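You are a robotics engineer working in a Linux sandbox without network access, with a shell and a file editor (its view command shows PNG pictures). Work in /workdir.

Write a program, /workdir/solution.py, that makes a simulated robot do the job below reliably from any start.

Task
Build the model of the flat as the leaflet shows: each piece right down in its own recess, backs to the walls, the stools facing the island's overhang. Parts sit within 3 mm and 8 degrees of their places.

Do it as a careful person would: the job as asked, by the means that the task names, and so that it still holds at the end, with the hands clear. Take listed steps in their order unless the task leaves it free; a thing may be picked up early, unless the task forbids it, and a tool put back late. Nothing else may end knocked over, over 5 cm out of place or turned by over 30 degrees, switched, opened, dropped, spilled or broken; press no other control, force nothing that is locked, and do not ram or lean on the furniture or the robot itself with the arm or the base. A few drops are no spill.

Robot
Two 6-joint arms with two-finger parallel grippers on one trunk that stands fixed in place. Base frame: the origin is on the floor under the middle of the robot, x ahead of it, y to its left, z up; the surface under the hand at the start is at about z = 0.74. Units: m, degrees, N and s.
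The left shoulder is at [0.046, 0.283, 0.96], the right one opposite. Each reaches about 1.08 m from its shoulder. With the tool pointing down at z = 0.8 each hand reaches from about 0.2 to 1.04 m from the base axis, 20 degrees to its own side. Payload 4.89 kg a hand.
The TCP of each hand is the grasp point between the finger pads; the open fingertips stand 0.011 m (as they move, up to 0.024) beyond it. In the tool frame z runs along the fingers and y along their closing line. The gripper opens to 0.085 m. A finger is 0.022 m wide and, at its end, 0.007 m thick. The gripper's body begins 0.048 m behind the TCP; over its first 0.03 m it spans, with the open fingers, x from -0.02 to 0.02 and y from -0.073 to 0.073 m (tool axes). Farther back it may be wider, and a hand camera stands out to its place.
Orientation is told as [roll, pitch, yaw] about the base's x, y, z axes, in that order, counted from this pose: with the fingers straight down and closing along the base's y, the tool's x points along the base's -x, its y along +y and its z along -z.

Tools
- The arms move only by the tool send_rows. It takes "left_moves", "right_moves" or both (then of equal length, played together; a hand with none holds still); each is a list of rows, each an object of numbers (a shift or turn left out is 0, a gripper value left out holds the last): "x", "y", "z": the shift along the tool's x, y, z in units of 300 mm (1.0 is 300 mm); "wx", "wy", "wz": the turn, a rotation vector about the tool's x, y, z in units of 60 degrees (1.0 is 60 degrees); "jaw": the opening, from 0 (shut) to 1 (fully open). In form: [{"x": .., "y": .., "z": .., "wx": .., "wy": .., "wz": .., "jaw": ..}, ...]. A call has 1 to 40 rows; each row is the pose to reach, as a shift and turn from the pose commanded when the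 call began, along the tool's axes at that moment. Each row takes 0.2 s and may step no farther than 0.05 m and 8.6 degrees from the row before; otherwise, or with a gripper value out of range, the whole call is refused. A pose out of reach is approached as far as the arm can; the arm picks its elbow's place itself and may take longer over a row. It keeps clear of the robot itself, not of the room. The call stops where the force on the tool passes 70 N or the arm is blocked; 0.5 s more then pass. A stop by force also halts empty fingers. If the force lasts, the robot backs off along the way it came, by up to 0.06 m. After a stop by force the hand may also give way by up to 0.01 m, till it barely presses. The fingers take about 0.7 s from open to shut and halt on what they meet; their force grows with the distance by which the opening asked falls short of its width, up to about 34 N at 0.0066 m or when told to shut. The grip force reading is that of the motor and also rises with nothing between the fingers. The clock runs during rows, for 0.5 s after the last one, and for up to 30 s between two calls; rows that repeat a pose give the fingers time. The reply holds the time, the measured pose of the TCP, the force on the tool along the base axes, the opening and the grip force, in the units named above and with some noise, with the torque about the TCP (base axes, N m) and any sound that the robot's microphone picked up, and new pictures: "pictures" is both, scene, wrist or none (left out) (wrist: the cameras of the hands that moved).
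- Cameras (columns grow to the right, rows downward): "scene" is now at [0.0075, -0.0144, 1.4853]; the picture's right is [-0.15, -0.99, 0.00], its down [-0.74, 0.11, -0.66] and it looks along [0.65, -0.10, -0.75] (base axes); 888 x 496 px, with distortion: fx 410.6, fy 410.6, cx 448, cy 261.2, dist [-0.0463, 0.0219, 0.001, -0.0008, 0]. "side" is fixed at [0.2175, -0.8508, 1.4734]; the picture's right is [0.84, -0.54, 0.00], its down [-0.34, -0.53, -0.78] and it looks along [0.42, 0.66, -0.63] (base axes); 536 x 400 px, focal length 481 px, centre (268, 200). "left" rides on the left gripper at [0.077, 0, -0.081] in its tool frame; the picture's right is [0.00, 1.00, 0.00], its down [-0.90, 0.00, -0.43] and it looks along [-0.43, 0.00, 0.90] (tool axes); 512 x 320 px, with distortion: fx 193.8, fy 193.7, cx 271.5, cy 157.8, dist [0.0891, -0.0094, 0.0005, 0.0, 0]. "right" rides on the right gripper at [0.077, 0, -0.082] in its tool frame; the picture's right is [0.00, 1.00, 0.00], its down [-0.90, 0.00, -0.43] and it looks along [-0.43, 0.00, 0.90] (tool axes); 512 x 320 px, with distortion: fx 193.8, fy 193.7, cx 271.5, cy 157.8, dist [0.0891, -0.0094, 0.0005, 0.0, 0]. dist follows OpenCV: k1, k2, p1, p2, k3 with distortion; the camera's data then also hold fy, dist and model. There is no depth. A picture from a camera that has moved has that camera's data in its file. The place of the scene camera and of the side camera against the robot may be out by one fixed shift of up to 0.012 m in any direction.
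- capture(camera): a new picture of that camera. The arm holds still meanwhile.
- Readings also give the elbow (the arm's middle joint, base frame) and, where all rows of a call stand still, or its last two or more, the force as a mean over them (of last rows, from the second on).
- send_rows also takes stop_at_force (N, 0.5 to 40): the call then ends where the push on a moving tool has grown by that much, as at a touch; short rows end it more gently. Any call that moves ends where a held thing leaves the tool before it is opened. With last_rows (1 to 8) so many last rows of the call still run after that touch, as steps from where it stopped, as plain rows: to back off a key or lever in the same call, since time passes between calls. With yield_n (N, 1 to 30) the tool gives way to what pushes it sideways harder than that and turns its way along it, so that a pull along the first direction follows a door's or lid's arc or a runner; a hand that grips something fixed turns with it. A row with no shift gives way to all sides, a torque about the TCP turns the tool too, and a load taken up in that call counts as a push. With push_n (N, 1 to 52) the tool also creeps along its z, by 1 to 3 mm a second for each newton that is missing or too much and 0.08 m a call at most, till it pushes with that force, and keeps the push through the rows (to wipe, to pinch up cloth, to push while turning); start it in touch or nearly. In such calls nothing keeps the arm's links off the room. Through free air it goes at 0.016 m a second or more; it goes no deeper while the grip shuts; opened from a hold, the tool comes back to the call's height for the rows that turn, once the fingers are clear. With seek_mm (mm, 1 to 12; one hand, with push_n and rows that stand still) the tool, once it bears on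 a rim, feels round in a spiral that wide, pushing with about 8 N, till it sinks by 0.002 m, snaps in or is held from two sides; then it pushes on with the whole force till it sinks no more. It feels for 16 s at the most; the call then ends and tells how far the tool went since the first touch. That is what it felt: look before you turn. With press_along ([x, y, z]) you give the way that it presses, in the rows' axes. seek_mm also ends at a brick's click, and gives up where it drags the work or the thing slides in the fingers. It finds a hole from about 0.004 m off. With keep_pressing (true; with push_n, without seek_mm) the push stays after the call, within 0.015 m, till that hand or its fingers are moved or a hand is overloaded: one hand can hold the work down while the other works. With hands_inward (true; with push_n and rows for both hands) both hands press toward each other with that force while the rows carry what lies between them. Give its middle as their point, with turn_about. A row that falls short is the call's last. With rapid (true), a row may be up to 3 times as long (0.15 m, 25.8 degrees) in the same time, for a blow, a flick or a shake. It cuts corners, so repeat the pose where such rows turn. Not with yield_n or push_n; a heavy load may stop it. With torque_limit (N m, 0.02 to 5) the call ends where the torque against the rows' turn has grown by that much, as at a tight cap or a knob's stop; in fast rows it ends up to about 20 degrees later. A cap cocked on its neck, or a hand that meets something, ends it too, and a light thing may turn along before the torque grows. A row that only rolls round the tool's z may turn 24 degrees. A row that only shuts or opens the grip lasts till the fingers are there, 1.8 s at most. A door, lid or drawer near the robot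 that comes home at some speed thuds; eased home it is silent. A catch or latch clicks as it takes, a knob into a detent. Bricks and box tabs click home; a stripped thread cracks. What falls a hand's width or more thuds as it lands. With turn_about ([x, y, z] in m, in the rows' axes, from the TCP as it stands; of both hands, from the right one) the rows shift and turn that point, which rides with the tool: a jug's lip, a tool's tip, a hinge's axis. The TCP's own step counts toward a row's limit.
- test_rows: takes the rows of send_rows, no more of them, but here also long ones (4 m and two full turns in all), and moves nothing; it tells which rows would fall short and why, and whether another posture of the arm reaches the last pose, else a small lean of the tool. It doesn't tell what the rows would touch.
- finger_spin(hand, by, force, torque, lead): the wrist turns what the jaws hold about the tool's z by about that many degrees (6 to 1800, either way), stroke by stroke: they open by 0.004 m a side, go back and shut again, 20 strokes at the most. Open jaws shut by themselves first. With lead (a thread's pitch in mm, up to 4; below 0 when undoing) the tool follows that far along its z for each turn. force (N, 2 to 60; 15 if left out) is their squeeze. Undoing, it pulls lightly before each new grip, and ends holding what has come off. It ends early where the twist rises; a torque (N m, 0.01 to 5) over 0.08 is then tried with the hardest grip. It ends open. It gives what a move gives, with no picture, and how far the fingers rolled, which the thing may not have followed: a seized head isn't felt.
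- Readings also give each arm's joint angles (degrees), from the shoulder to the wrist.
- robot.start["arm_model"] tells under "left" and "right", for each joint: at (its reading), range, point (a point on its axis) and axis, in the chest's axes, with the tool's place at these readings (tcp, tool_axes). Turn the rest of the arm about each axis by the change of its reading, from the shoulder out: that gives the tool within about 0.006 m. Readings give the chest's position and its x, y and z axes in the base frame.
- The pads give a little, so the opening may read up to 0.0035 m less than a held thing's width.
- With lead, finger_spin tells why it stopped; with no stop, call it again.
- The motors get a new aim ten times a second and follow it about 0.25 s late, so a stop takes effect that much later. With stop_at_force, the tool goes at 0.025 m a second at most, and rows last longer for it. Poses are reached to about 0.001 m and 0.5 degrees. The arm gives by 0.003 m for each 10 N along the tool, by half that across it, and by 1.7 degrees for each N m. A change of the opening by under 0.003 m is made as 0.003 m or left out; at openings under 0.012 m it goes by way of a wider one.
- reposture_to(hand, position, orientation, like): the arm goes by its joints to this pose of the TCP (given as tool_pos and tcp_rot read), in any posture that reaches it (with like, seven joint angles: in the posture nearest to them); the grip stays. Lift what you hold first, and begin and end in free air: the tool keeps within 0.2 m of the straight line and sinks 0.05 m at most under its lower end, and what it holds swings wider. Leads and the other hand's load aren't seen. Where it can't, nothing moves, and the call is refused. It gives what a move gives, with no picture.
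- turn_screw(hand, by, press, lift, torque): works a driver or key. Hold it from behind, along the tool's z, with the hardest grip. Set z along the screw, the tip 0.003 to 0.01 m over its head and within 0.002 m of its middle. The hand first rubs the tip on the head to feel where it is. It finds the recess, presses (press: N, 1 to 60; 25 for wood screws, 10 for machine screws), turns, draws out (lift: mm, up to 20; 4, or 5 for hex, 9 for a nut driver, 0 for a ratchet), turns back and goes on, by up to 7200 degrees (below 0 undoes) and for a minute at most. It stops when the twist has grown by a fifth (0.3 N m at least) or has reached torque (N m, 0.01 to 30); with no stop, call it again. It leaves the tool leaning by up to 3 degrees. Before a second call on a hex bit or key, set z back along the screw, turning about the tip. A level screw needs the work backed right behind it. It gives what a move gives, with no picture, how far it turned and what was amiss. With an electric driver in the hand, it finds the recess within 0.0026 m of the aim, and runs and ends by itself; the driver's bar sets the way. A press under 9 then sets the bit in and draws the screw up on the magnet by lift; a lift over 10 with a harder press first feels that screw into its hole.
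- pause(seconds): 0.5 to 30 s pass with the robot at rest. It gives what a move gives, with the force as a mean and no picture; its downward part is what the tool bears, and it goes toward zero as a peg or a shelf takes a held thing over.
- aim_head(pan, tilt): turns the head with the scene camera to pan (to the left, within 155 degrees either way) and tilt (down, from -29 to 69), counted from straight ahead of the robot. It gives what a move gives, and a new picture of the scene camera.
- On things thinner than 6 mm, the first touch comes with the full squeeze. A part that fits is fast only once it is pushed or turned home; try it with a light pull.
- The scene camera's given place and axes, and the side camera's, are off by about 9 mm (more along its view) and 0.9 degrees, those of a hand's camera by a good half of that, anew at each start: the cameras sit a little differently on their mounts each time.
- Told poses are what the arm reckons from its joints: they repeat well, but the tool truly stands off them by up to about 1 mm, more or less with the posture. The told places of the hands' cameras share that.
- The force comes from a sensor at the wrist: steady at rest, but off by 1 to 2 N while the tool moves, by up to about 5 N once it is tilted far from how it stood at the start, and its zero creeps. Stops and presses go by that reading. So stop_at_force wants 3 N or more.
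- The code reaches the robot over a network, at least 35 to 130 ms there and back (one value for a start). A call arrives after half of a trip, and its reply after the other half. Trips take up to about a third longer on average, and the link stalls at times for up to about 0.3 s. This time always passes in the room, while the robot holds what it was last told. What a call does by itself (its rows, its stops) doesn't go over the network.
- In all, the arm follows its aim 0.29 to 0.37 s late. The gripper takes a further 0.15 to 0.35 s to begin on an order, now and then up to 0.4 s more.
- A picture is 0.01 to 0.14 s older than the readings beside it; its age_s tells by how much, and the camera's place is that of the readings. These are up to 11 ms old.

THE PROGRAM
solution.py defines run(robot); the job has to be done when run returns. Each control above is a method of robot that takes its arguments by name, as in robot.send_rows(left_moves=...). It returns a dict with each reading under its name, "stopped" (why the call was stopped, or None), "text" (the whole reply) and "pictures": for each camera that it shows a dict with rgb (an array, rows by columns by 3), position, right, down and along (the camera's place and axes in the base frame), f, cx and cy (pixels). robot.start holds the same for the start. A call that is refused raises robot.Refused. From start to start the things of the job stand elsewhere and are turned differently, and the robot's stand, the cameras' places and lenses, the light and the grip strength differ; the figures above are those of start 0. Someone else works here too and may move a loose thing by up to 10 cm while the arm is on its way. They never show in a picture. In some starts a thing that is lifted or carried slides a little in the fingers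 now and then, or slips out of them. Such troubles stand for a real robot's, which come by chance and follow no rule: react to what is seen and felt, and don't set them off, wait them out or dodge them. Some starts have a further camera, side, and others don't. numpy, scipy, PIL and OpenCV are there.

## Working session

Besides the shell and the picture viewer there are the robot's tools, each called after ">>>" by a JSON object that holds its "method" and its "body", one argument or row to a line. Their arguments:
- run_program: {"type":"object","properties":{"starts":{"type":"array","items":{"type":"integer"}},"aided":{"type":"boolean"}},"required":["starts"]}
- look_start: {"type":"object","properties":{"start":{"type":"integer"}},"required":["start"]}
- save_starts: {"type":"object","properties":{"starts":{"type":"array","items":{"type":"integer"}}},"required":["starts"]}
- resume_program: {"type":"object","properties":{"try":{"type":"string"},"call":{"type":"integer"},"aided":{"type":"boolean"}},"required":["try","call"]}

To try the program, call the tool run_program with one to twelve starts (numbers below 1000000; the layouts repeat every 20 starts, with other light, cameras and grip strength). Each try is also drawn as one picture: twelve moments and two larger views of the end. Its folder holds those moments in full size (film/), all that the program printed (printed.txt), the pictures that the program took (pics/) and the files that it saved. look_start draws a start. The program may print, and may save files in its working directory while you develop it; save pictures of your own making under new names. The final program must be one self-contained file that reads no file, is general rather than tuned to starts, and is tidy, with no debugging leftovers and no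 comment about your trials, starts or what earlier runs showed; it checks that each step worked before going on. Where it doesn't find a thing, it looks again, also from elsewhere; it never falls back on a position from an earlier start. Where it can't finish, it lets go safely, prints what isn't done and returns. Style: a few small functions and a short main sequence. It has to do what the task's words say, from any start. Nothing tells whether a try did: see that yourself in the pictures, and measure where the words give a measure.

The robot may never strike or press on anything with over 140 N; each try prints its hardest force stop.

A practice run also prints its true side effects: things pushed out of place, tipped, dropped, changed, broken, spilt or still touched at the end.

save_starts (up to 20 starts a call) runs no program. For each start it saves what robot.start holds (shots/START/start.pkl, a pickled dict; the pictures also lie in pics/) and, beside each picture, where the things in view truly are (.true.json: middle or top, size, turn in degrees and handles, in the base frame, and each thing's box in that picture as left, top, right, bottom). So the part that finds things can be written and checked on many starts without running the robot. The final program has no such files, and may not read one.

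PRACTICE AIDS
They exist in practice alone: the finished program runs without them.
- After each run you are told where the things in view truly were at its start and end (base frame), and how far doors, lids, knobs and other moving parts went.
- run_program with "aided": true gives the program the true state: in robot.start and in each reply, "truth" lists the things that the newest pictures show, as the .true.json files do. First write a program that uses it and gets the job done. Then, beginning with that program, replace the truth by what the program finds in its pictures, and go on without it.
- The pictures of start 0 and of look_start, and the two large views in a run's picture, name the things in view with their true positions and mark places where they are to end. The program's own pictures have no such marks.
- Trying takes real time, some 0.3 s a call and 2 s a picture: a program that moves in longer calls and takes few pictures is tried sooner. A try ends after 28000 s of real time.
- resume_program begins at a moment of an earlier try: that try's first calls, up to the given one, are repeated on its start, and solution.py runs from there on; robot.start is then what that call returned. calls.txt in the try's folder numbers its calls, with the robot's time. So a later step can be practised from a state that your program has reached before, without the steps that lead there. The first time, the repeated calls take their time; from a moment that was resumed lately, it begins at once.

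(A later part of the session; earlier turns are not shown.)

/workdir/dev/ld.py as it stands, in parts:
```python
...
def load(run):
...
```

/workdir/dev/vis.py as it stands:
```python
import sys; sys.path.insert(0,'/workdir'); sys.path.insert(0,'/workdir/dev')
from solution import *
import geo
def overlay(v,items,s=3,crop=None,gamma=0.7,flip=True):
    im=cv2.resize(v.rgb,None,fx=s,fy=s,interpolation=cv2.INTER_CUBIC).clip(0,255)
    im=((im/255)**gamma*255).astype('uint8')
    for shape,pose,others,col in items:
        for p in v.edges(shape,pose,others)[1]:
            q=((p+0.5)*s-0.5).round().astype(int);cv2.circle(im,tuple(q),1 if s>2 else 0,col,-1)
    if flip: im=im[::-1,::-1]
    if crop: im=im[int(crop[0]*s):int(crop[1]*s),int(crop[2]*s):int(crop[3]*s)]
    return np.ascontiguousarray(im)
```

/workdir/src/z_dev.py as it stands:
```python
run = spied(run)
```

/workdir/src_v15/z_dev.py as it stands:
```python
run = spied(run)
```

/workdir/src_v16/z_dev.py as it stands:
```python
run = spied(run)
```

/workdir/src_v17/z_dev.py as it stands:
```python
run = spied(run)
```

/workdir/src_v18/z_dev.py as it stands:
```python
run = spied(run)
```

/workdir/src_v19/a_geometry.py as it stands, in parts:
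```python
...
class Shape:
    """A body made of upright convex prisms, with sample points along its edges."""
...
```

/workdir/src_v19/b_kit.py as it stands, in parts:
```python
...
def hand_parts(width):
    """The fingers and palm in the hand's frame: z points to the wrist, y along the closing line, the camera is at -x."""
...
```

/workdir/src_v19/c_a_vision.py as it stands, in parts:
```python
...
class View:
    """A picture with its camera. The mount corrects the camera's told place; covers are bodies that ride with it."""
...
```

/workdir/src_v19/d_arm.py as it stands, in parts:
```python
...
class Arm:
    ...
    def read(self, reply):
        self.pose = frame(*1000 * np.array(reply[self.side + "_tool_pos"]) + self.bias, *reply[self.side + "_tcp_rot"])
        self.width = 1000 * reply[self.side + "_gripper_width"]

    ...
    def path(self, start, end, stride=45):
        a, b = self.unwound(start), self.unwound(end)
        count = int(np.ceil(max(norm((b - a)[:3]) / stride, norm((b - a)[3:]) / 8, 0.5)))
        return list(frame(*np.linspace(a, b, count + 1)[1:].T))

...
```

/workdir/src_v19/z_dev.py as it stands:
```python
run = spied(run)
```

View /workdir/view/e026.png

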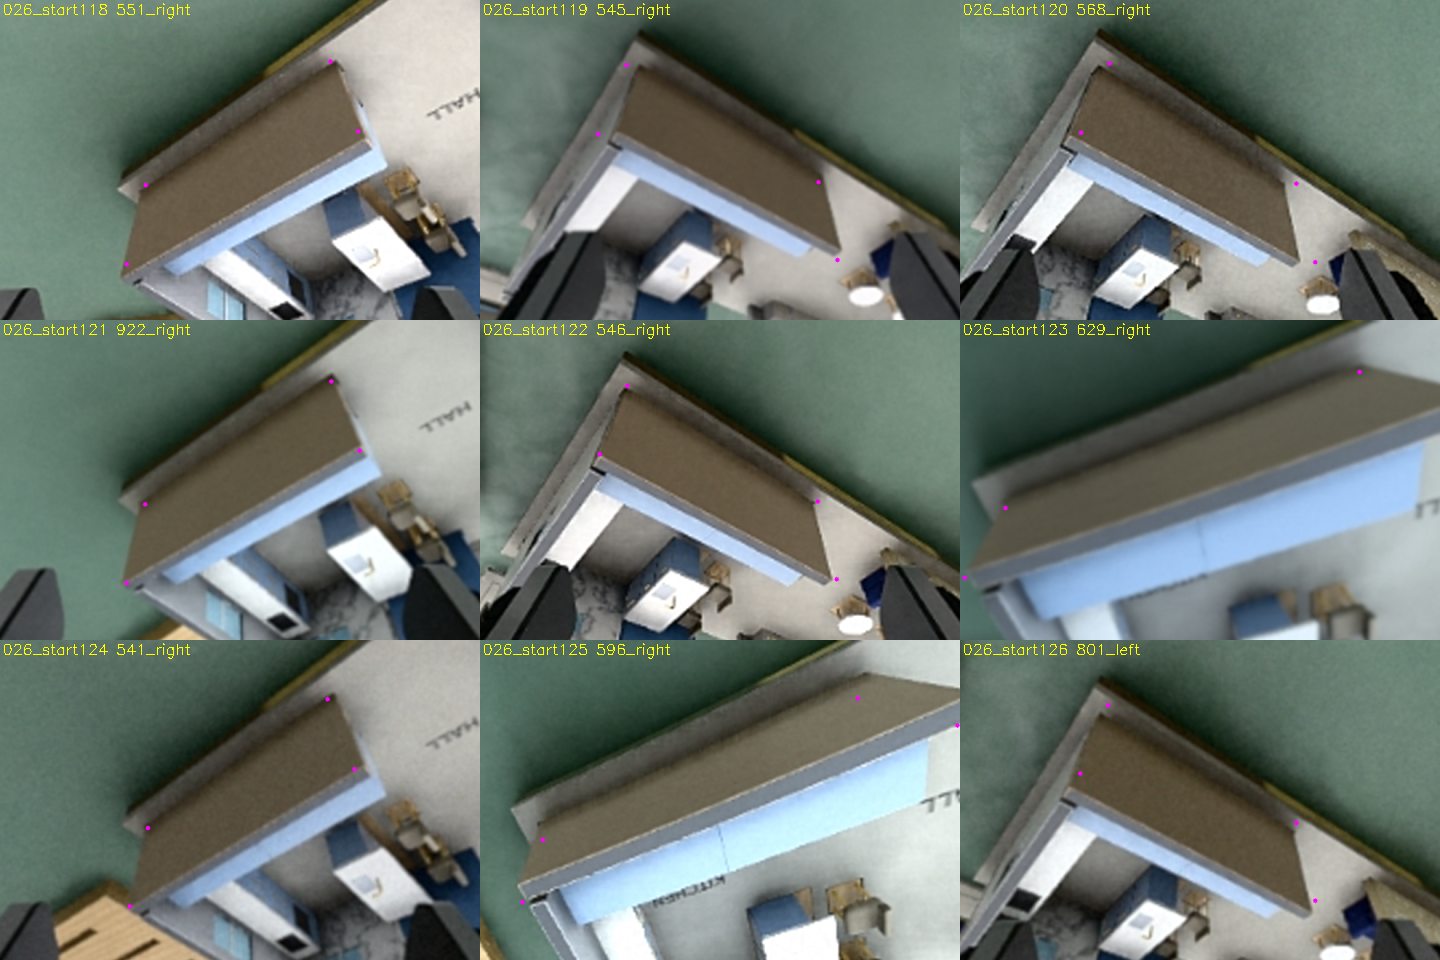

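```bash
cd /workdir; cp solution.py final_v2.py; ./build.sh z_dev.py; cat dev/nt; grep -c "" runs/026_start126/calls.txt; awk 'NR>=392 && NR<=412' runs/026_start126/calls.txt | tr '\n' ';'
```

```text
#!/bin/bash
# notes of a run between two times, compact
awk -v a=${2:-0} -v b=${3:-99999} '/^ *pic/{p=$2; next} ($1+0>=a && $1+0<=b && $2!="best"){gsub(/the force on the tool changed by as much as was asked.*as far along as[^[]*/,"force "); gsub(/ +/," "); print "p" p, substr($0,1,150)}' /workdir/runs/$1/notes.txt
800
392 783.8 s send_rows;393 788.2 s send_rows;394 788.3 s capture;395 792.6 s send_rows;396 792.7 s capture;397 801.8 s send_rows;398 802.7 s send_rows;399 806.6 s send_rows;400 809.5 s send_rows;401 810.8 s send_rows;402 812.3 s send_rows;403 814.0 s send_rows;404 815.2 s send_rows;405 817.5 s send_rows;406 817.6 s capture;407 821.9 s send_rows;408 822.0 s capture;409 829.8 s send_rows;410 833.8 s send_rows;411 833.9 s capture;412 838.2 s send_rows;
```

>>> {"method": "run_program", "body": {
  "starts": [126,117,121,115],
  "aided": true
}}

```text
start 126: the program ran to its end; ended at 1247 s after 577 calls; force stops 0; side effects: none; picture: runs/027_start126/film.png
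truly, at the start (base frame, m): model base middle [0.673, -0.099, 0.751], turned -87.0 degrees; model hob unit middle [0.489, -0.321, 0.761], turned -75.0 degrees; model fridge unit middle [0.523, -0.55, 0.772], turned 10.0 degrees; model island middle [0.49, -0.14, 0.768], turned -99.0 degrees; model stool middle [0.468, -0.038, 0.762], turned -88.0 degrees; model stool middle [0.495, 0.061, 0.762], turned -88.0 degrees; model tv unit middle [0.548, 0.342, 0.761], turned -147.0 degrees; model sofa middle [0.501, 0.158, 0.758], turned 111.0 degrees; large model table middle [0.448, 0.034, 0.752], turned 117.0 degrees; small model table middle [0.505, -0.217, 0.754], turned 155.0 degrees; model balcony wall middle [0.797, 0.298, 0.792], turned -64.0 degrees; model window wall middle [0.705, -0.48, 0.792], turned -86.0 degrees; panelled model wall middle [0.842, 0.32, 0.792], turned -64.0 degrees; blue model wall middle [0.707, 0.254, 0.792], turned -64.0 degrees; marble model wall middle [0.655, -0.484, 0.792], turned -86.0 degrees; cream model wall middle [0.752, 0.276, 0.792], turned -64.0 degrees
truly, at the end (base frame, m): model base middle [0.673, -0.099, 0.751], turned -87.0 degrees; model hob unit middle [0.696, -0.285, 0.775], turned -177.0 degrees; model fridge unit middle [0.614, -0.228, 0.786], turned 93.0 degrees; model island middle [0.718, -0.194, 0.782], turned 3.0 degrees; model stool middle [0.738, -0.158, 0.776], turned 3.0 degrees; model stool middle [0.694, -0.16, 0.776], turned 3.0 degrees; model tv unit middle [0.741, -0.036, 0.775], turned -87.0 degrees; model sofa middle [0.607, -0.006, 0.772], turned 92.0 degrees; large model table middle [0.656, -0.027, 0.766], turned 93.0 degrees; small model table middle [0.652, 0.023, 0.768], turned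 93.0 degrees; model balcony wall middle [0.663, 0.107, 0.794], turned 2.0 degrees; model window wall middle [0.682, -0.304, 0.794], turned 3.0 degrees; panelled model wall middle [0.754, 0.017, 0.794], turned -88.0 degrees; blue model wall middle [0.763, -0.17, 0.794], turned -87.0 degrees; marble model wall middle [0.767, -0.257, 0.794], turned 93.0 degrees; cream model wall middle [0.582, 0.019, 0.794], turned -87.0 degrees
All pieces sit in their recesses.
cpu 167 MB 337 troubles 0

start 117: the program ran to its end; ended at 2055 s after 910 calls; force stops 0; side effects: none; picture: runs/027_start117/film.png
truly, at the start (base frame, m): model base middle [0.695, -0.09, 0.751], turned -89.0 degrees; model hob unit middle [0.456, -0.478, 0.761], turned 91.0 degrees; model fridge unit middle [0.502, -0.231, 0.772], turned 137.0 degrees; model island middle [0.479, -0.123, 0.768], turned -8.0 degrees; model stool middle [0.437, -0.061, 0.762], turned 81.0 degrees; model stool middle [0.541, 0.082, 0.762], turned -8.0 degrees; model tv unit middle [0.524, 0.322, 0.761], turned -96.0 degrees; model sofa middle [0.532, 0.18, 0.758], turned 126.0 degrees; large model table middle [0.496, 0.033, 0.752], turned 11.0 degrees; small model table middle [0.447, 0.299, 0.754], turned -177.0 degrees; model balcony wall middle [0.762, 0.272, 0.792], turned -103.0 degrees; model window wall middle [0.601, -0.448, 0.792], turned -68.0 degrees; panelled model wall middle [0.811, 0.261, 0.792], turned -103.0 degrees; blue model wall middle [0.665, 0.293, 0.792], turned -103.0 degrees; marble model wall middle [0.555, -0.467, 0.792], turned -68.0 degrees; cream model wall middle [0.714, 0.282, 0.792], turned -103.0 degrees
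truly, at the end (base frame, m): model base middle [0.695, -0.09, 0.751], turned -89.0 degrees; model hob unit middle [0.712, -0.277, 0.775], turned -179.0 degrees; model fridge unit middle [0.631, -0.217, 0.786], turned 91.0 degrees; model island middle [0.737, -0.188, 0.782], turned 1.0 degrees; model stool middle [0.757, -0.151, 0.776], turned 1.0 degrees; model stool middle [0.713, -0.151, 0.776], turned 1.0 degrees; model tv unit middle [0.764, -0.029, 0.775], turned -89.0 degrees; model sofa middle [0.631, 0.004, 0.772], turned 91.0 degrees; large model table middle [0.68, -0.019, 0.766], turned 92.0 degrees; small model table middle [0.677, 0.031, 0.768], turned -178.0 degrees; model balcony wall middle [0.69, 0.116, 0.794], turned -179.0 degrees; model window wall middle [0.698, -0.296, 0.794], turned 1.0 degrees; panelled model wall middle [0.779, 0.022, 0.794], turned -89.0 degrees; blue model wall middle [0.782, -0.164, 0.794], turned -89.0 degrees; marble model wall middle [0.783, -0.251, 0.794], turned 91.0 degrees; cream model wall middle [0.606, 0.03, 0.794], turned 91.0 degrees
Setback with the panelled wall: it slipped out of the fingers.
Setback with the panelled wall: it slipped out of the fingers.
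Setback with the panelled wall: it slipped out of the fingers.
Setback with the blue wall: the fingers did not shut on it.
All pieces sit in their recesses.
cpu 319 MB 370 troubles 4

start 121: the program ran to its end; ended at 1215 s after 570 calls; force stops 0; side effects: none; picture: runs/027_start121/film.png
truly, at the start (base frame, m): model base middle [0.68, -0.103, 0.751], turned -91.0 degrees; model hob unit middle [0.583, -0.419, 0.761], turned 163.0 degrees; model fridge unit middle [0.606, -0.55, 0.772], turned -40.0 degrees; model island middle [0.455, -0.199, 0.768], turned -83.0 degrees; model stool middle [0.442, -0.102, 0.762], turned 54.0 degrees; model stool middle [0.429, 0.077, 0.762], turned 160.0 degrees; model tv unit middle [0.515, 0.349, 0.761], turned 140.0 degrees; model sofa middle [0.483, 0.037, 0.758], turned -92.0 degrees; large model table middle [0.828, 0.221, 0.752], turned -164.0 degrees; small model table middle [0.524, -0.126, 0.754], turned 2.0 degrees; model balcony wall middle [0.69, 0.255, 0.792], turned -90.0 degrees; model window wall middle [0.808, -0.464, 0.792], turned -83.0 degrees; panelled model wall middle [0.74, 0.255, 0.792], turned -90.0 degrees; blue model wall middle [0.59, 0.255, 0.792], turned -90.0 degrees; marble model wall middle [0.758, -0.47, 0.792], turned -83.0 degrees; cream model wall middle [0.64, 0.255, 0.792], turned -90.0 degrees
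truly, at the end (base frame, m): model base middle [0.68, -0.103, 0.751], turned -91.0 degrees; model hob unit middle [0.692, -0.291, 0.775], turned 179.0 degrees; model fridge unit middle [0.613, -0.229, 0.786], turned 89.0 degrees; model island middle [0.719, -0.202, 0.782], turned -1.0 degrees; model stool middle [0.697, -0.165, 0.776], turned -1.0 degrees; model stool middle [0.741, -0.166, 0.776], turned 0.0 degrees; model tv unit middle [0.751, -0.045, 0.775], turned -91.0 degrees; model sofa middle [0.619, -0.006, 0.772], turned 89.0 degrees; large model table middle [0.668, -0.031, 0.766], turned 89.0 degrees; small model table middle [0.666, 0.019, 0.768], turned -91.0 degrees; model balcony wall middle [0.683, 0.103, 0.794], turned -1.0 degrees; model window wall middle [0.677, -0.309, 0.794], turned -1.0 degrees; panelled model wall middle [0.768, 0.007, 0.794], turned -91.0 degrees; blue model wall middle [0.765, -0.18, 0.794], turned -91.0 degrees; marble model wall middle [0.764, -0.267, 0.794], turned 89.0 degrees; cream model wall middle [0.596, 0.018, 0.794], turned -91.0 degrees
Setback with the island: it is no longer where it was.
All pieces sit in their recesses.
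cpu 163 MB 323 troubles 1

start 115: the program ran to its end; ended at 1190 s after 551 calls; force stops 0; side effects: none; picture: runs/027_start115/film.png
truly, at the start (base frame, m): model base middle [0.663, -0.199, 0.751], turned -86.0 degrees; model hob unit middle [0.459, -0.402, 0.761], turned -171.0 degrees; model fridge unit middle [0.529, -0.572, 0.772], turned -131.0 degrees; model island middle [0.454, -0.301, 0.768], turned -64.0 degrees; model stool middle [0.515, -0.228, 0.762], turned 12.0 degrees; model stool middle [0.492, -0.113, 0.762], turned -33.0 degrees; model tv unit middle [0.448, 0.073, 0.761], turned 92.0 degrees; model sofa middle [0.509, 0.234, 0.758], turned -109.0 degrees; large model table middle [0.52, 0.106, 0.752], turned -1.0 degrees; small model table middle [0.442, -0.112, 0.754], turned 168.0 degrees; model balcony wall middle [0.728, 0.178, 0.792], turned -104.0 degrees; model window wall middle [0.714, -0.557, 0.792], turned -114.0 degrees; panelled model wall middle [0.776, 0.166, 0.792], turned -104.0 degrees; blue model wall middle [0.63, 0.202, 0.792], turned -104.0 degrees; marble model wall middle [0.669, -0.537, 0.792], turned -114.0 degrees; cream model wall middle [0.679, 0.19, 0.792], turned -104.0 degrees
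truly, at the end (base frame, m): model base middle [0.662, -0.199, 0.751], turned -87.0 degrees; model hob unit middle [0.688, -0.386, 0.775], turned -177.0 degrees; model fridge unit middle [0.604, -0.329, 0.786], turned 93.0 degrees; model island middle [0.709, -0.294, 0.782], turned 3.0 degrees; model stool middle [0.684, -0.26, 0.776], turned 3.0 degrees; model stool middle [0.727, -0.257, 0.776], turned 4.0 degrees; model tv unit middle [0.729, -0.135, 0.775], turned -87.0 degrees; model sofa middle [0.594, -0.107, 0.772], turned 93.0 degrees; large model table middle [0.644, -0.128, 0.766], turned 94.0 degrees; small model table middle [0.639, -0.079, 0.768], turned -85.0 degrees; model balcony wall middle [0.649, 0.006, 0.794], turned -176.0 degrees; model window wall middle [0.674, -0.405, 0.794], turned -176.0 degrees; panelled model wall middle [0.742, -0.084, 0.794], turned -87.0 degrees; blue model wall middle [0.753, -0.268, 0.794], turned 94.0 degrees; marble model wall middle [0.758, -0.355, 0.794], turned 93.0 degrees; cream model wall middle [0.569, -0.084, 0.794], turned -87.0 degrees
All pieces sit in their recesses.
cpu 153 MB 365 troubles 0
```

```bash
cd /workdir; dev/nt 027_start117 | grep -B8 -A3 "TROUBLE blue"; echo; dev/nt 027_start117 | grep -A4 "turn blue"; echo; dev/nt 027_start126 | grep -B3 -A4 "turn blue"; echo ---; grep -h -A3 "turn blue\|turn .* wall" runs/02[23]_*/notes.txt | grep "shut\|turn" | cut -c1-170 | head -50
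```

```text
p193 1382.7 truth [ 0.2 -2.4 0.1] yaw 180 tilt 0 0
p193 1382.7 seat [0.4 0.8 0.1]
p193 1382.7 seat [0.4 0.8 0.1]
p195 1397.8 locate blue wall [ 665.5 293. 752. 0. -0. -102.5] m0.79 a0.55 g0.77
p195 1397.8 truth [ 0.5 -0. 0.1] yaw 1 tilt 0 0
p195 1397.8 seat [462.5 116.9 2. ]
p195 1397.8 turn blue wall left 5.49 hand [661.7 293.8 794.9 -0. -0.7 -12.5] to [502.2 239.1 782.9 0. -0.7 12.8] 70.0 12
p195 1419.6 shut 77.2 [0.2 0.1 0.3]
p195 1422.7 TROUBLE blue wall: the fingers did not shut on it
p197 1431.3 locate blue wall [ 665.5 292.5 752. 0. 0. -102.4] m0.80 a0.55 g0.78
p197 1431.3 truth [ 1.5 -0.5 0.1] yaw 1 tilt 0 0
p197 1431.3 seat [462. 116.9 2. ]

p195 1397.8 turn blue wall left 5.49 hand [661.7 293.8 794.9 -0. -0.7 -12.5] to [502.2 239.1 782.9 0. -0.7 12.8] 70.0 12
p195 1419.6 shut 77.2 [0.2 0.1 0.3]
p195 1422.7 TROUBLE blue wall: the fingers did not shut on it
p197 1431.3 locate blue wall [ 665.5 292.5 752. 0. 0. -102.4] m0.80 a0.55 g0.78
p197 1431.3 truth [ 1.5 -0.5 0.1] yaw 1 tilt 0 0
--
p221 1548.3 turn blue wall left 5.46 hand [ 665.7 293.9 801.5 0. -0.1 -102.6] to [510. 250. 789.4 0. -0.1 -81. ] 8.0 12
p221 1566.0 shut 8.0 [ 0.9 0. -0.6]
p221 1576.8 stop stopped in row 14 (left hand): force [0.0, -1.4, 0.1]
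p221 1576.8 set down [510.1 248.4 740. -0.4 -0.2 -81. ]
p223 1593.9 grey 0.34

p113  727.2 locate blue wall [708.2 253.7 752. 0. 0. -64.9] m0.66 a0.79 g0.63
p113  727.2 truth [ 1.2 -0.3 0.1] yaw -1 tilt 0 0
p113  727.2 seat [429.1 49.4 2.6]
p113  727.2 turn blue wall left 5.5 hand [ 707.2 253.2 789.8 -0. 0. -154.9] to [ 514.4 238.1 777.8 0. 0. -154.9] 70.0 12
p113  749.5 shut 70.1 [ 0.5 -0.1 1.1]
p113  760.0 stop stopped in row 11 (left hand): force [-1.2, -0.7, 0.3]
p113  760.0 set down [515.8 237.8 742.7 0.1 -0.1 -64.9]
p115  779.0 grey 0.4
---
 703.7 turn blue wall right 5.41 hand [ 652.2  248.5  807.3    0.     3.8 -108.2] to [482.5 244.1 795.3   0.    3.8 -96.9] 8.0 12
 727.0 shut 8.0 [ 0.3  0.5 -0. ]
1188.8 turn blue wall right 5.31 hand [ 753.5 -228.9  824.    -0.     2.4  -87.4] to [ 817.5 -199.8  810.4   -0.     2.4  -86.9] 8.0 12
1204.4 shut 8.0 [-0.  -0.5 -0. ]
1254.8 turn marble wall right 5.5 hand [ 756.9 -307.9  794.1    0.     1.9   92.6] to [ 517.  -528.2  780.5    0.     1.9   65.9] 8.2 12
1276.0 shut 8.0 [-0.4  0.5  0.7]
1352.5 turn panelled wall right 5.46 hand [767.3  16.3 796.8  -0.    3.6  89.1] to [504.3 113.4 782.2   0.    3.6  95.3] 8.0 12
1370.5 shut 8.1 [ 0.6  0.2 -0.2]
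1502.7 turn window wall right 5.29 hand [ 647.8 -353.5  828.     0.     2.8    3.4] to [ 488.2 -535.1  813.    -0.     2.8  -53.2] 8.2 12
1520.8 shut 7.6 [0.6 0.4 0.1]
1591.2 turn marble wall right 5.48 hand [ 740.4 -302.5  799.6    0.    -3.3  -86.6] to [ 458.7 -296.4  784.6    0.    -3.3 -100.6] 8.2 12
1607.5 shut 7.9 [ 0.   0.3 -0.6]
2091.0 turn blue wall right 5.32 hand [ 732.5 -216.8  817.3    0.1   -3.9    3.1] to [ 838.6 -445.1  801.5    0.     2.5   23.7] 70.0 12
2109.4 shut 70.0 [ 0.1 -0.3  0.2]
2246.8 turn marble wall right 5.49 hand [ 443.6 -300.9  777.2   -0.    -1.    88. ] to [ 439.3 -305.8  777.1   -0.    -1.    94.2] 8.2 12
2263.2 shut 7.9 [ 0.3 -0.6 -0.3]
1128.2 turn cream wall right 5.35 hand [447.4 -34.  816.7   0.    0.1 -90.9] to [321.7  11.  803.1   0.    0.1 -87.9] 8.0 12
1147.2 shut 8.0 [-0.5 -0.  -0.1]
1606.4 turn blue wall right 5.31 hand [ 691.6 -315.5  823.2    0.     4.3   89.2] to [ 494.7 -594.9  809.7    0.     4.3   34.8] 8.0 12
1622.2 shut 7.9 [ 0.   0.3 -0. ]
1676.6 turn marble wall right 5.5 hand [ 690.4 -404.5  793.1    0.    -0.9   89.2] to [ 431.9 -424.8  779.6    0.    -0.9   84.6] 8.2 12
1698.5 shut 7.9 [-0.3 -0.2 -0.1]
1135.7 turn window wall right 5.24 hand [ 583.7 -358.2  826.3   -2.6    2.4    2.6] to [ 436.5 -605.4  811.     0.     2.2  -88.7] 8.2 12
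1152.8 shut 8.0 [ 0.3 -0.  -0.2]
1696.6 turn cream wall right 5.35 hand [457.4 -26.9 816.7  -0.    4.5  92.1] to [378.5 -31.9 802.4   0.    4.5  84.7] 8.0 12
1711.7 shut 8.0 [-0.2 -0.3  0. ]
1140.4 turn brown wall right 5.15 hand [ 574.2 -265.3  844.4    0.     1.3   86.7] to [ 495.8 -362.   831.5    0.     1.3   92.5] 8.0 12
1162.2 shut 8.0 [-0.4 -0.6 -0.2]
1200.8 turn window wall right 5.31 hand [ 656.6 -364.7  823.2   -0.    -3.    -3.4] to [ 536.2 -604.8  810.2    0.    -3.  -108.1] 8.2 12
1219.0 shut 7.1 [-0.5  0.6  0.9]
1272.4 turn cream wall right 5.37 hand [474.7  30.3 815.4  -0.    1.3 -89.9] to [401.3  87.5 802.    0.    1.3 -94.4] 8.0 12
1292.7 shut 7.9 [-0.1 -0.4 -0.4]
 726.5 turn blue wall left 5.45 hand [ 664.5  293.   801.1    0.     4.  -102.5] to [514.6 225.6 789.1   0.    4.  -84.4] 8.0 12
 744.1 shut 8.1 [ 0.1 -0.3  0.5]
1227.9 turn brown wall right 5.17 hand [ 612.7 -222.1  846.5   -0.    -1.9   91. ] to [ 501.8 -180.2  832.    -0.    -1.9   87.6] 8.0 12
1248.0 shut 8.1 [-0.2  0.3 -0.4]
1285.1 turn window wall right 5.29 hand [ 687.7 -296.5  825.     0.     1.1    1.5] to [ 810.  -416.9  810.5   -0.     1.1  -23.9] 8.2 12
1300.4 shut 8.1 [-0.2 -0.2  0.3]
1266.9 turn balcony wall right 2.12 hand [689.7  48.5 796.5  33.1  53.4 -49.6] to [ 484.5 -162.3  788.2    0.    58.1  -94.3] 8.2 12
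1287.2 shut 8.0 [-0.7 -0.  -0.1]
 687.5 turn panelled wall right 5.5 hand [ 715.  -138.6  803.4    0.     0.1  -90.6] to [ 757.8 -132.4  781.3    0.     0.1  -95. ] 8.0 12
 706.1 shut 8.0 [-0.2  0.3 -0.3]
 903.5 turn marble wall right 5.16 hand [ 709.8 -455.8  830.9    8.4   19.7   95.3] to [ 761.7 -676.3  781.1    0.   -20.8   90.4] 8.2 12
 923.7 shut 8.0 [ 0.4 -0.6  0.4]
1302.2 turn blue wall left 5.51 hand [ 706.7  253.4  793.3    0.     1.4 -153.9] to [ 546.3  225.3  781.3    0.     1.4 -120.4] 70.0 12
1318.6 shut 74.1 [-0.1  0.2 -0.2]
1321.9 TROUBLE blue wall: the fingers did not shut on it
1446.3 turn blue wall left 5.51 hand [704.5 254.1 790.5   0.    0.2  26. ] to [547.  225.1 778.5  -0.    0.2  87.5] 70.0 12
1464.8 shut 75.6 [0.2 0.2 0.5]
1468.2 TROUBLE blue wall: the fingers did not shut on it
```

```bash
cd /workdir; dev/nt 027_start117 | grep -B7 "TROUBLE panelled" | cut -c1-200; echo; dev/nt 027_start117 | grep  "panelled" | cut -c1-190
```

```text
p97  609.5 truth [ 1.8 -0.4 0.1] yaw 0 tilt 0 0
p97  609.5 seat [243.3 63.9 2. ]
p97  609.5 grip panelled wall left [ 51. 0. -84.7 0. 0. 0. ] 22.0
p98  620.8 track [-0.4 0.7 -0. -0.2 -0. 0.5] m0.94 a0.97
p98  625.7 shut 8.0 [ 0.3 0.2 -0.2]
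p99  625.7 gripped [ 51.3 0.2 -84.5 0. -0. 0.1] [0.7 0.2 0. ]
p99  629.6 stop stopped in row 7 (left hand): the held thing left the tool; the commanded pose is now the measured one [0.2, -0.7, 0.2]
p99  631.1 TROUBLE panelled wall: it slipped out of the fingers
--
p125  843.0 locate panelled wall [ 498.8 -36.4 820.1 -180. -0. -89.4] m0.97 a0.81 g0.91
p125  843.0 truth [-0.2 -2.4 0.1] yaw 0 tilt 180 180
p125  843.0 seat [248.8 281.9 94.2]
p125  843.0 seat [248.8 281.9 94.2]
p125  843.0 hand over left 4.8 4.8 8.0 [498.6 -19.3 809.3 0. -34.8 -89.4] [560. 69. 892.6 0. 54.2 90. ] [560. 15.6 871.1 -0. -54.2 90. ]
p125  867.1 shut 8.0 [0.6 0.2 0.1]
p125  873.6 stop stopped in row 22 (left hand): the held thing left the tool; the commanded pose is now the measured one [-0.1, -1.1, -0.9]
p125  875.2 TROUBLE panelled wall: it slipped out of the fingers
--
p153 1156.6 seat [ 82.1 285.5 14. ]
p153 1156.6 seat [ 82.1 285.5 14. ]
p153 1156.6 grip panelled wall right [ 51. -0. -84.7 0. 0. -180. ] 22.0
p154 1163.2 track [-0.8 -0. -0. 0.3 -0. 0.2] m0.95 a0.91
p154 1168.9 shut 8.0 [-0.6 -0.2 0.1]
p155 1168.9 gripped [ 51.8 0.3 -85. -0.1 0. 179.9] [ 0.8 0.3 -0. ]
p155 1173.5 stop stopped in row 12 (right hand): the held thing left the tool; the commanded pose is now the measured one [-1.2, -0.3, -0.1]
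p155 1174.8 TROUBLE panelled wall: it slipped out of the fingers

p97  609.5 locate panelled wall [ 812.8 260.5 752. -0. -0. -103. ] m0.88 a0.61 g0.70
p97  609.5 grip panelled wall left [ 51. 0. -84.7 0. 0. 0. ] 22.0
p99  631.1 TROUBLE panelled wall: it slipped out of the fingers
p101  639.3 locate panelled wall [829.8 222.4 744. 90. 0. 77.6] m0.99 a0.90 g0.96
p103  650.5 locate panelled wall [830.5 221.1 744. 90. 0. 77.6] m0.98 a0.90 g0.95
p123  754.1 locate panelled wall [ 908.6 204.5 744. 90. -0. -102.5] m0.98 a0.72 g0.94
p125  843.0 locate panelled wall [ 498.8 -36.4 820.1 -180. -0. -89.4] m0.97 a0.81 g0.91
p125  875.2 TROUBLE panelled wall: it slipped out of the fingers
p127  882.6 locate panelled wall [474.5 10.5 745. 88.6 0.4 -5. ] m0.98 a0.99 g0.93
p129  893.4 locate panelled wall [474.9 9.6 744. 90. 0. -5.2] m0.98 a0.78 g0.94
p149  985.0 locate panelled wall [474.8 7.9 744. 90. -0. -5.1] m0.98 a0.98 g0.93
p151 1068.2 locate panelled wall [487.8 168.1 821.4 179.9 -0.2 -83.1] m0.95 a0.68 g0.88
p153 1156.6 locate panelled wall [506. -66.6 740.1 -0. -0. -95.1] m0.95 a0.82 g0.88
p153 1156.6 grip panelled wall right [ 51. -0. -84.7 0. 0. -180. ] 22.0
p155 1174.8 TROUBLE panelled wall: it slipped out of the fingers
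p157 1183.5 locate panelled wall [565.6 -52.1 740. -0. 0. 91.2] m0.94 a0.83 g0.77
p159 1196.1 locate panelled wall [565.8 -51.8 740. 0. -0. 91.2] m0.95 a0.84 g0.79
p179 1278.1 locate panelled wall [565.7 -51.9 740.1 0. 0. 91.2] m0.95 a0.85 g0.79
p179 1278.1 grip panelled wall right [ 51. -0. -84.7 0. 0. -180. ] 22.0
p185 1322.6 locate panelled wall [779.1 19.2 754. -0. -0. -88.9] m0.95 a0.90 g0.41
p201 1457.7 locate panelled wall [779.3 19.3 754. -0. -0. -88.9] m0.96 a0.90 g0.41
p275 1964.6 locate panelled wall [779.3 19.4 754. -0. -0. -89. ] m0.92 a0.85 g0.34
```

```bash
cd /workdir; ls runs/026_start121/pics | grep png | awk -F_ '$1>560 && $1<900 {printf "%s ", $0}' | sed 's/.png//g; s/_right/r/g; s/_left/l/g'; python - <<'EOF'
import glob, os, cv2, numpy as np
fs = sorted(glob.glob('/workdir/runs/026_start121/pics/*.png'), key=lambda f: int(os.path.basename(f).split('_')[0]))
n = [int(os.path.basename(f).split('_')[0]) for f in fs]
keep = [f for i, f in enumerate(fs[1:-2], 1) if n[i] > 490 and (n[i] - n[i-1] > 3 or n[i+1] - n[i] > 3)]
w, h, cols, ims = 256, 160, 6, []
for f in keep:
    im = cv2.resize(cv2.imread(f), (w, h), interpolation=cv2.INTER_AREA); cv2.putText(im, os.path.basename(f)[:-4], (2, 12), 0, 0.45, (0, 255, 255), 1); ims.append(im)
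ims += [np.zeros((h, w, 3), np.uint8)] * (-len(ims) % cols)
cv2.imwrite('/workdir/view/s121.png', np.vstack([np.hstack(ims[i:i + cols]) for i in range(0, len(ims), cols)])); print(len(keep))
EOF
```

```text
562r 564r 566r 568r 570r 572r 574r 578l 580l 583l 587l 591l 594l 601l 603l 607r 609r 613r 617r 621r 624r 632r 634r 636r 638r 641l 643l 645l 647l 656l 658l 660l 662l 670l 672l 674l 676l 687l 689l 691l 693l 695l 697l 699l 701l 704r 706r 708r 711r 713r 715r 717r 719r 721r 723r 725r 727r 729r 731r 733r 735r 737r 739r 741r 743r 745r 747r 750r 752r 754r 757r 759r 761r 790r 792r 795r 799r 802r 805r 809r 812r 823r 825r 827r 829r 831r 833r 835r 837r 839r 841r 843r 845r 847r 849r 851r 853r 855r 857r 859r 862r 864r 866r 868r 870r 872r 874r 876r 878r 880r 882r 884r 887r 889r 891r 894r 898r 38
```

View /workdir/view/s121.png

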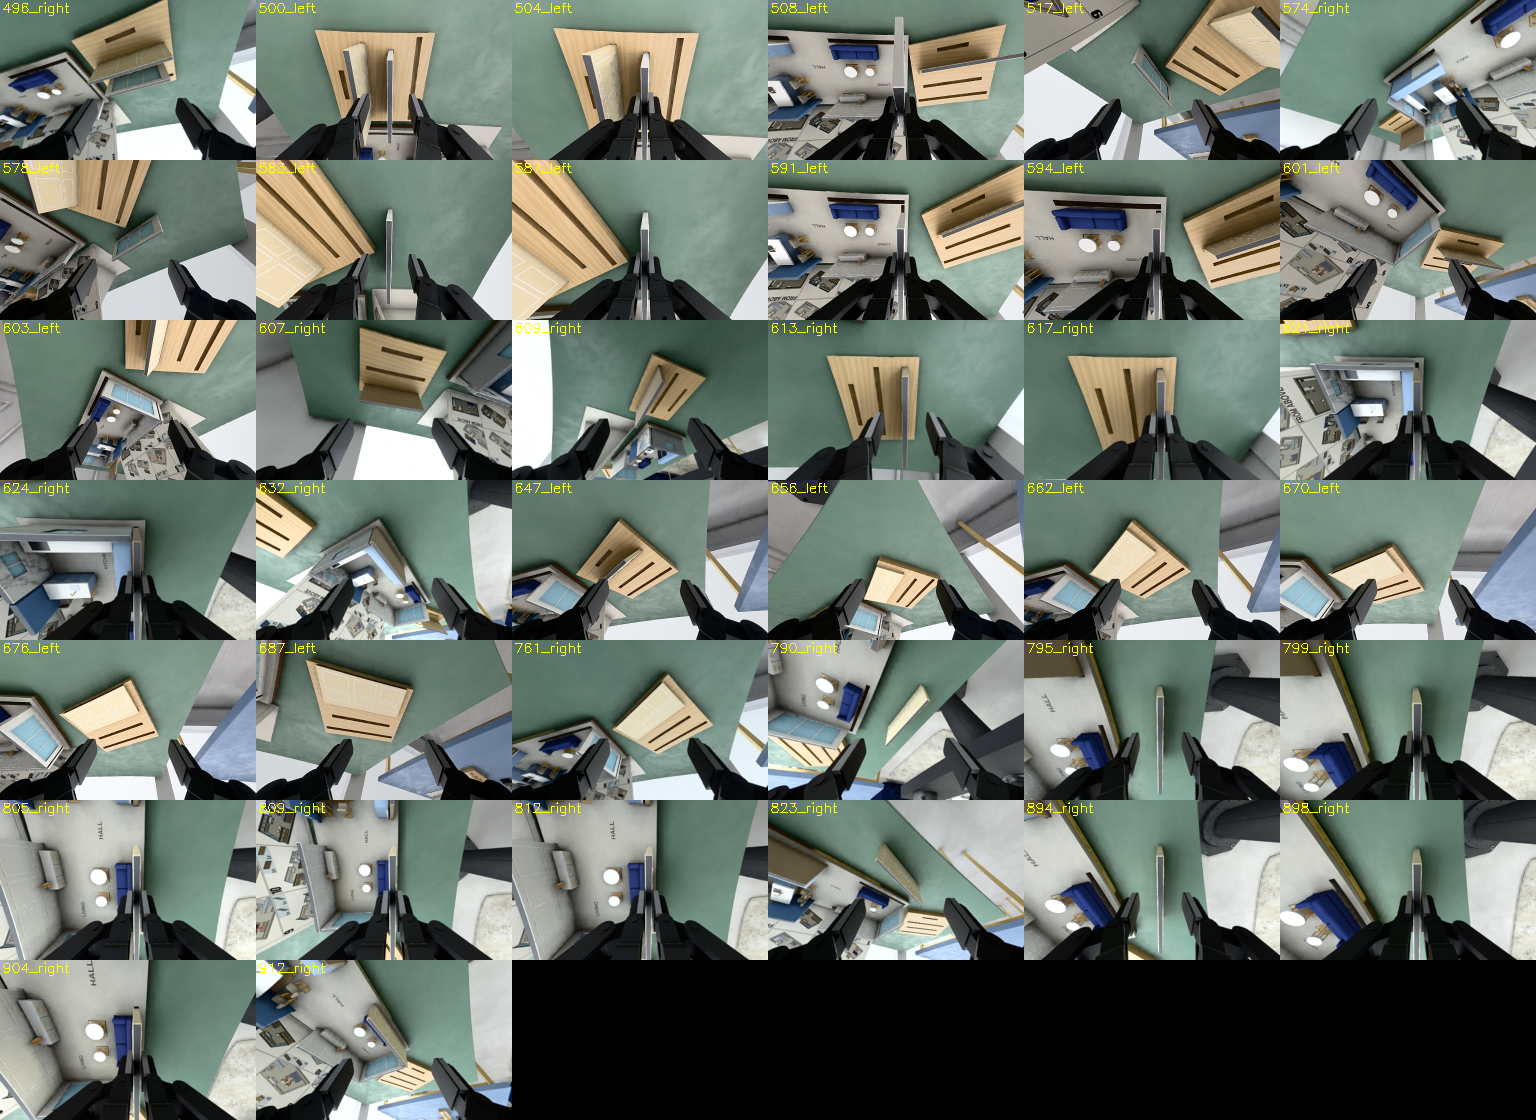

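```bash
cd /workdir; cat > dev/pick.py <<'EOF'
import sys, glob, os, cv2, numpy as np
run, out, ims = sys.argv[1], sys.argv[2], []
for k in sys.argv[3:]:
    f = glob.glob(f'/workdir/runs/{run}/pics/{int(k):03d}_*.png')[0]; im = cv2.imread(f); cv2.putText(im, os.path.basename(f)[:-4], (2, 12), 0, 0.45, (0, 255, 255), 1); ims.append(im)
ims += [np.zeros_like(ims[0])] * (-len(ims) % 3)
cv2.imwrite(out, np.vstack([np.hstack(ims[i:i + 3]) for i in range(0, len(ims), 3)]))
EOF
python dev/pick.py 026_start121 view/p121.png 504 508 594 641 643 645 647 656 658; python - <<'EOF'
import re
L=open('/workdir/runs/026_start121/calls.txt').read().splitlines()
caps=[i for i,l in enumerate(L) if 'capture' in l]
import glob,os
n=sorted(int(os.path.basename(f).split('_')[0]) for f in glob.glob('/workdir/runs/026_start121/pics/*.png') if 'scene' not in f and 'side' not in f and not os.path.basename(f).startswith('000'))
m=dict(zip(n,caps)); print(len(n),len(caps))
for a,b in ((504,517),(647,656),(662,670),(676,687)): print(a,b,'; '.join(l.split(' s ')[0].split()[1]+('c' if 'capture' in l else '') for l in L[m[a]:m[b]+1]))
EOF
```

```text
322 322
504 517 933.3c; 934.7; 942.2; 942.3c; 945.3; 953.9; 954.8; 959.0; 960.3; 961.9; 962.9; 965.4; 965.5c
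647 656 1262.6c; 1271.8; 1276.2; 1278.2; 1285.8; 1287.1; 1288.5; 1291.2; 1291.3c
662 670 1305.7c; 1315.3; 1319.7; 1321.5; 1329.1; 1330.5; 1331.8; 1333.8; 1333.9c
676 687 1348.0c; 1357.0; 1357.9; 1362.0; 1364.8; 1367.0; 1368.8; 1370.3; 1371.8; 1373.9; 1374.0c
```

View /workdir/view/p121.png

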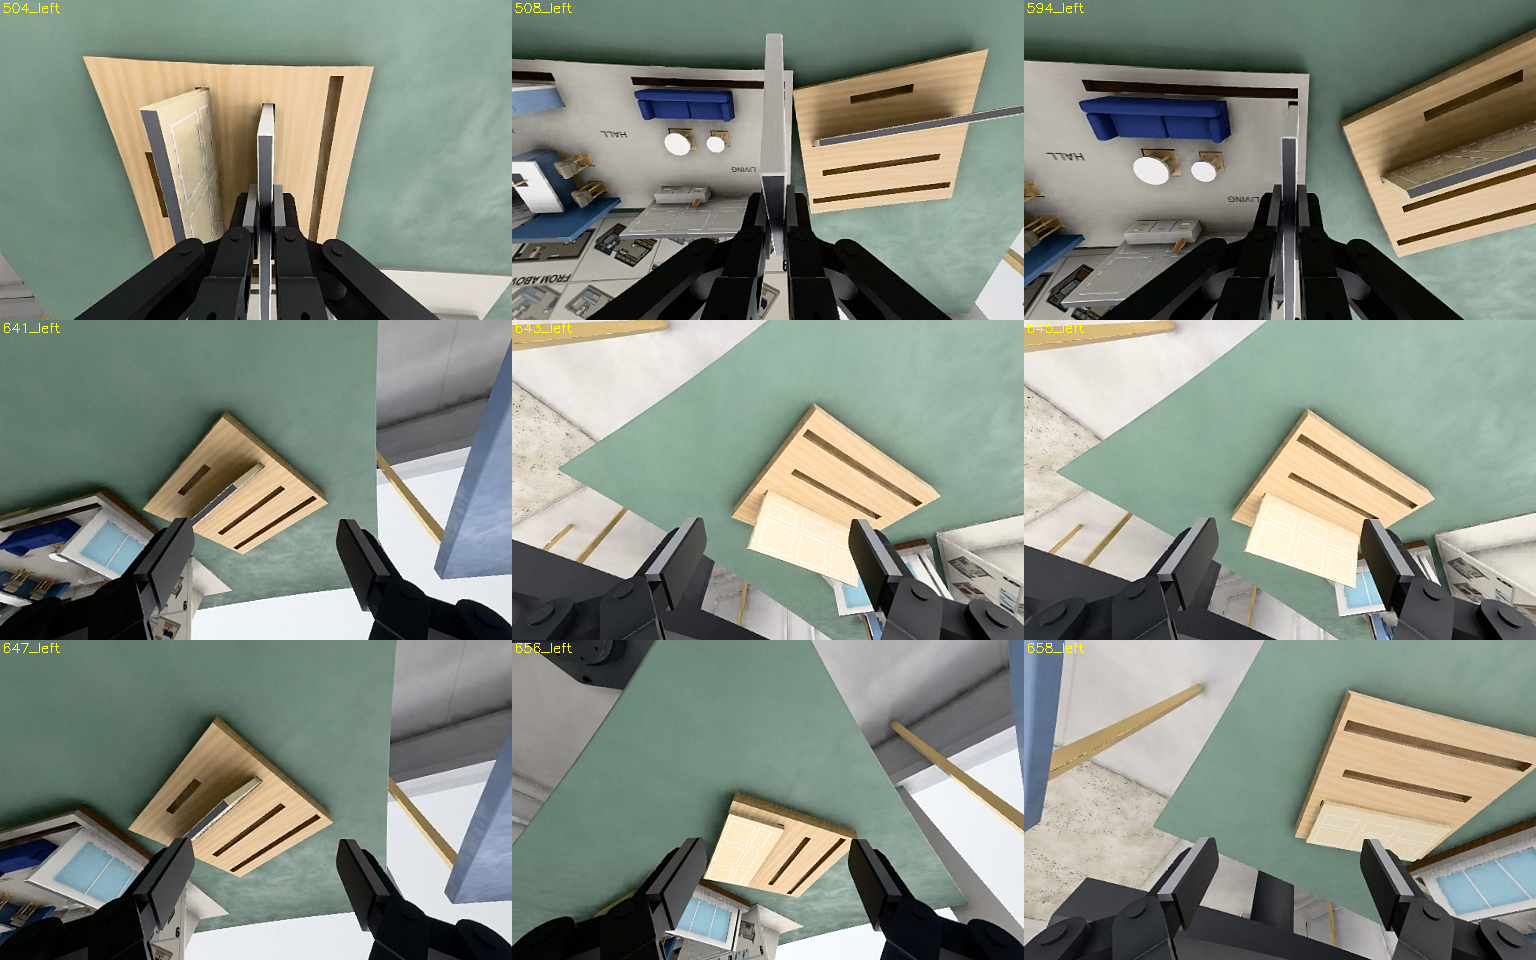

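```bash
cd /workdir; cat dev/go; ls dev; sed -n 1,60p dev/rev.py
```

```text
#!/bin/bash
# runs a script from stdin with the dev helpers loaded
cd /workdir; (echo "import sys; sys.path.insert(0,'/workdir/dev')"; echo "from ld import *"; cat) > /tmp/go_$$.py; python /tmp/go_$$.py "$@"; rm /tmp/go_$$.py
ba.py
ba0.pkl
cal.py
cal7.pkl
colours.pkl
core0.py
core1.py
cs.py
dims.py
elev.py
endcheck.py
ends.py
ev.py
exp1.py
explore_lib.py
fake.py
geo.py
go
hist.py
ld.py
lg.py
nt
pick.py
rev.py
sheet.py
show.py
sub.py
t1.py
t2.py
t3.py
tr.py
v.py
vis.py
w3.py
w4.py
w5.py
w6.py
w7.py
w8.py
# reviews of seated pieces: how the sighting compares with the truth
import glob
SEAT={'fridge unit':786,'hob unit':775,'island':782,'stool':776,'sofa':772,'tv unit':775,'small table':768,'large table':766}
n=0; errs=[]
for d in sorted(glob.glob(f'runs/{sys.argv[1]}*')):
    run=d[5:]; E=pickle.load(open(d+'/events.pkl','rb'))
    for e in E:
        if e['placed'] and 'truth' in e:
            t=e['truth']; ok=abs(t['centre'][2]*1000-SEAT.get(e['kind'],794))<1.5 and t.get('tilt',0)<3
            c=SHAPES[e['kind']].corners
            m=min((np.abs(carry(inv(e['expected'])@e['pose']@frame(yaw=y),c)-c) for y in like_turns(e['kind'])),key=lambda m:m.max())
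            n+=1; errs.append(m.max(0))
            if not ok or (m.max(0)>[2.5,2.5,1.5]).any(): print(run,e['pics'],e['kind'],'truly ok' if ok else 'TRULY OFF',m.max(0),round(tilt(e['pose']),1))
print(n,np.percentile(errs,[50,90,99],axis=0))
```

```bash
cd /workdir; cat dev/ld.py; cat > dev/un.py <<'EOF'
# views of an unaided run from its saved pictures, with the mounts of a logged run of the same start
import json, glob, pickle
from ld import *
def uview(run, k, logged):
    f = glob.glob(f'/workdir/runs/{run}/pics/{k:03d}_*.json')[0]; side = f[:-5].split('_')[-1]
    mounts, bases, cams = pickle.load(open(f'/workdir/runs/{logged}/mounts.pkl', 'rb'))
    j = json.load(open(f)); j['rgb'] = cv2.imread(f[:-4] + 'png')[..., ::-1]
    v = View(j, mounts[side]); v.hand = v.told @ inv(cams[side]); v.covers = [(Shape(hand_parts(85), 50), v.hand)]
    return v
EOF
```

```text
import sys; sys.path.insert(0,'/workdir/dev')
from vis import *
import pickle,re,time,os,solution
NAMED={**SHAPES,'board':BOARD,'leaflet':LEAFLET,'stand':STAND,**dict(zip(('rack0','rack1'),RACKS))}
def stream(path):
    f=open(path,'rb'); out=[]
    while True:
        try: out.append(pickle.load(f))
        except Exception: return out
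def load(run):
    d=f'/workdir/runs/{run}/'
    L=pickle.load(open(d+'log.pkl','rb')) if os.path.exists(d+'log.pkl') else stream(d+'log.pks'); E=pickle.load(open(d+'events.pkl','rb'))
    if os.path.exists(d+'mounts.pkl'): M,B,C=pickle.load(open(d+'mounts.pkl','rb'))
    else:
        M={};C={};B={};pic=0
        for l in open(d+'notes.txt'):
            w=l.split()
            if w[0]=='pic': pic=int(w[1])
            a=[np.array(x.split(),float) for x in re.findall(r'\[(.*?)\]',l)] if w[1] in('mount','align') else None
            if w[1]=='mount': M[w[2]],B[w[2]],_=fit_mount([View(L[i]['pic']) for i in range(pic-3,pic+1)],frame(*a[1]))
            if w[1]=='align': C[w[2]]=frame(*a[0])
        pickle.dump((M,B,C),open(d+'mounts.pkl','wb'))
    def view(i):
        e=L[i]; sd=e['cam']; v=View(e['pic'],M.get(sd,np.eye(4)))
        if sd in C:
            v.hand=v.told@inv(C[sd]); v.covers=[(Shape(hand_parts(e['state'][sd+'_gripper_width']*1000),50),v.hand)]
        return v
    for e in E: e['others']=[(NAMED[n],p) for n,p in e['others']]
    return L,view,E,B
def crop(v,point,items,half=(45,70),s=4,gamma=0.7):
    im=overlay(v,items,s,None,gamma,flip=False); u,w=v.pixels(carry(inv(v.pose),np.array(point,float)))
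    im=np.pad(im,((half[0]*s*4,)*2,(half[1]*s*4,)*2,(0,0))); u=int(np.clip(u,0,511)*s)+half[1]*s*4; w=int(np.clip(w,0,319)*s)+half[0]*s*4
    return np.ascontiguousarray(im[w-half[0]*s:w+half[0]*s,u-half[1]*s:u+half[1]*s][::-1,::-1])
solution.note=lambda *a:None
```

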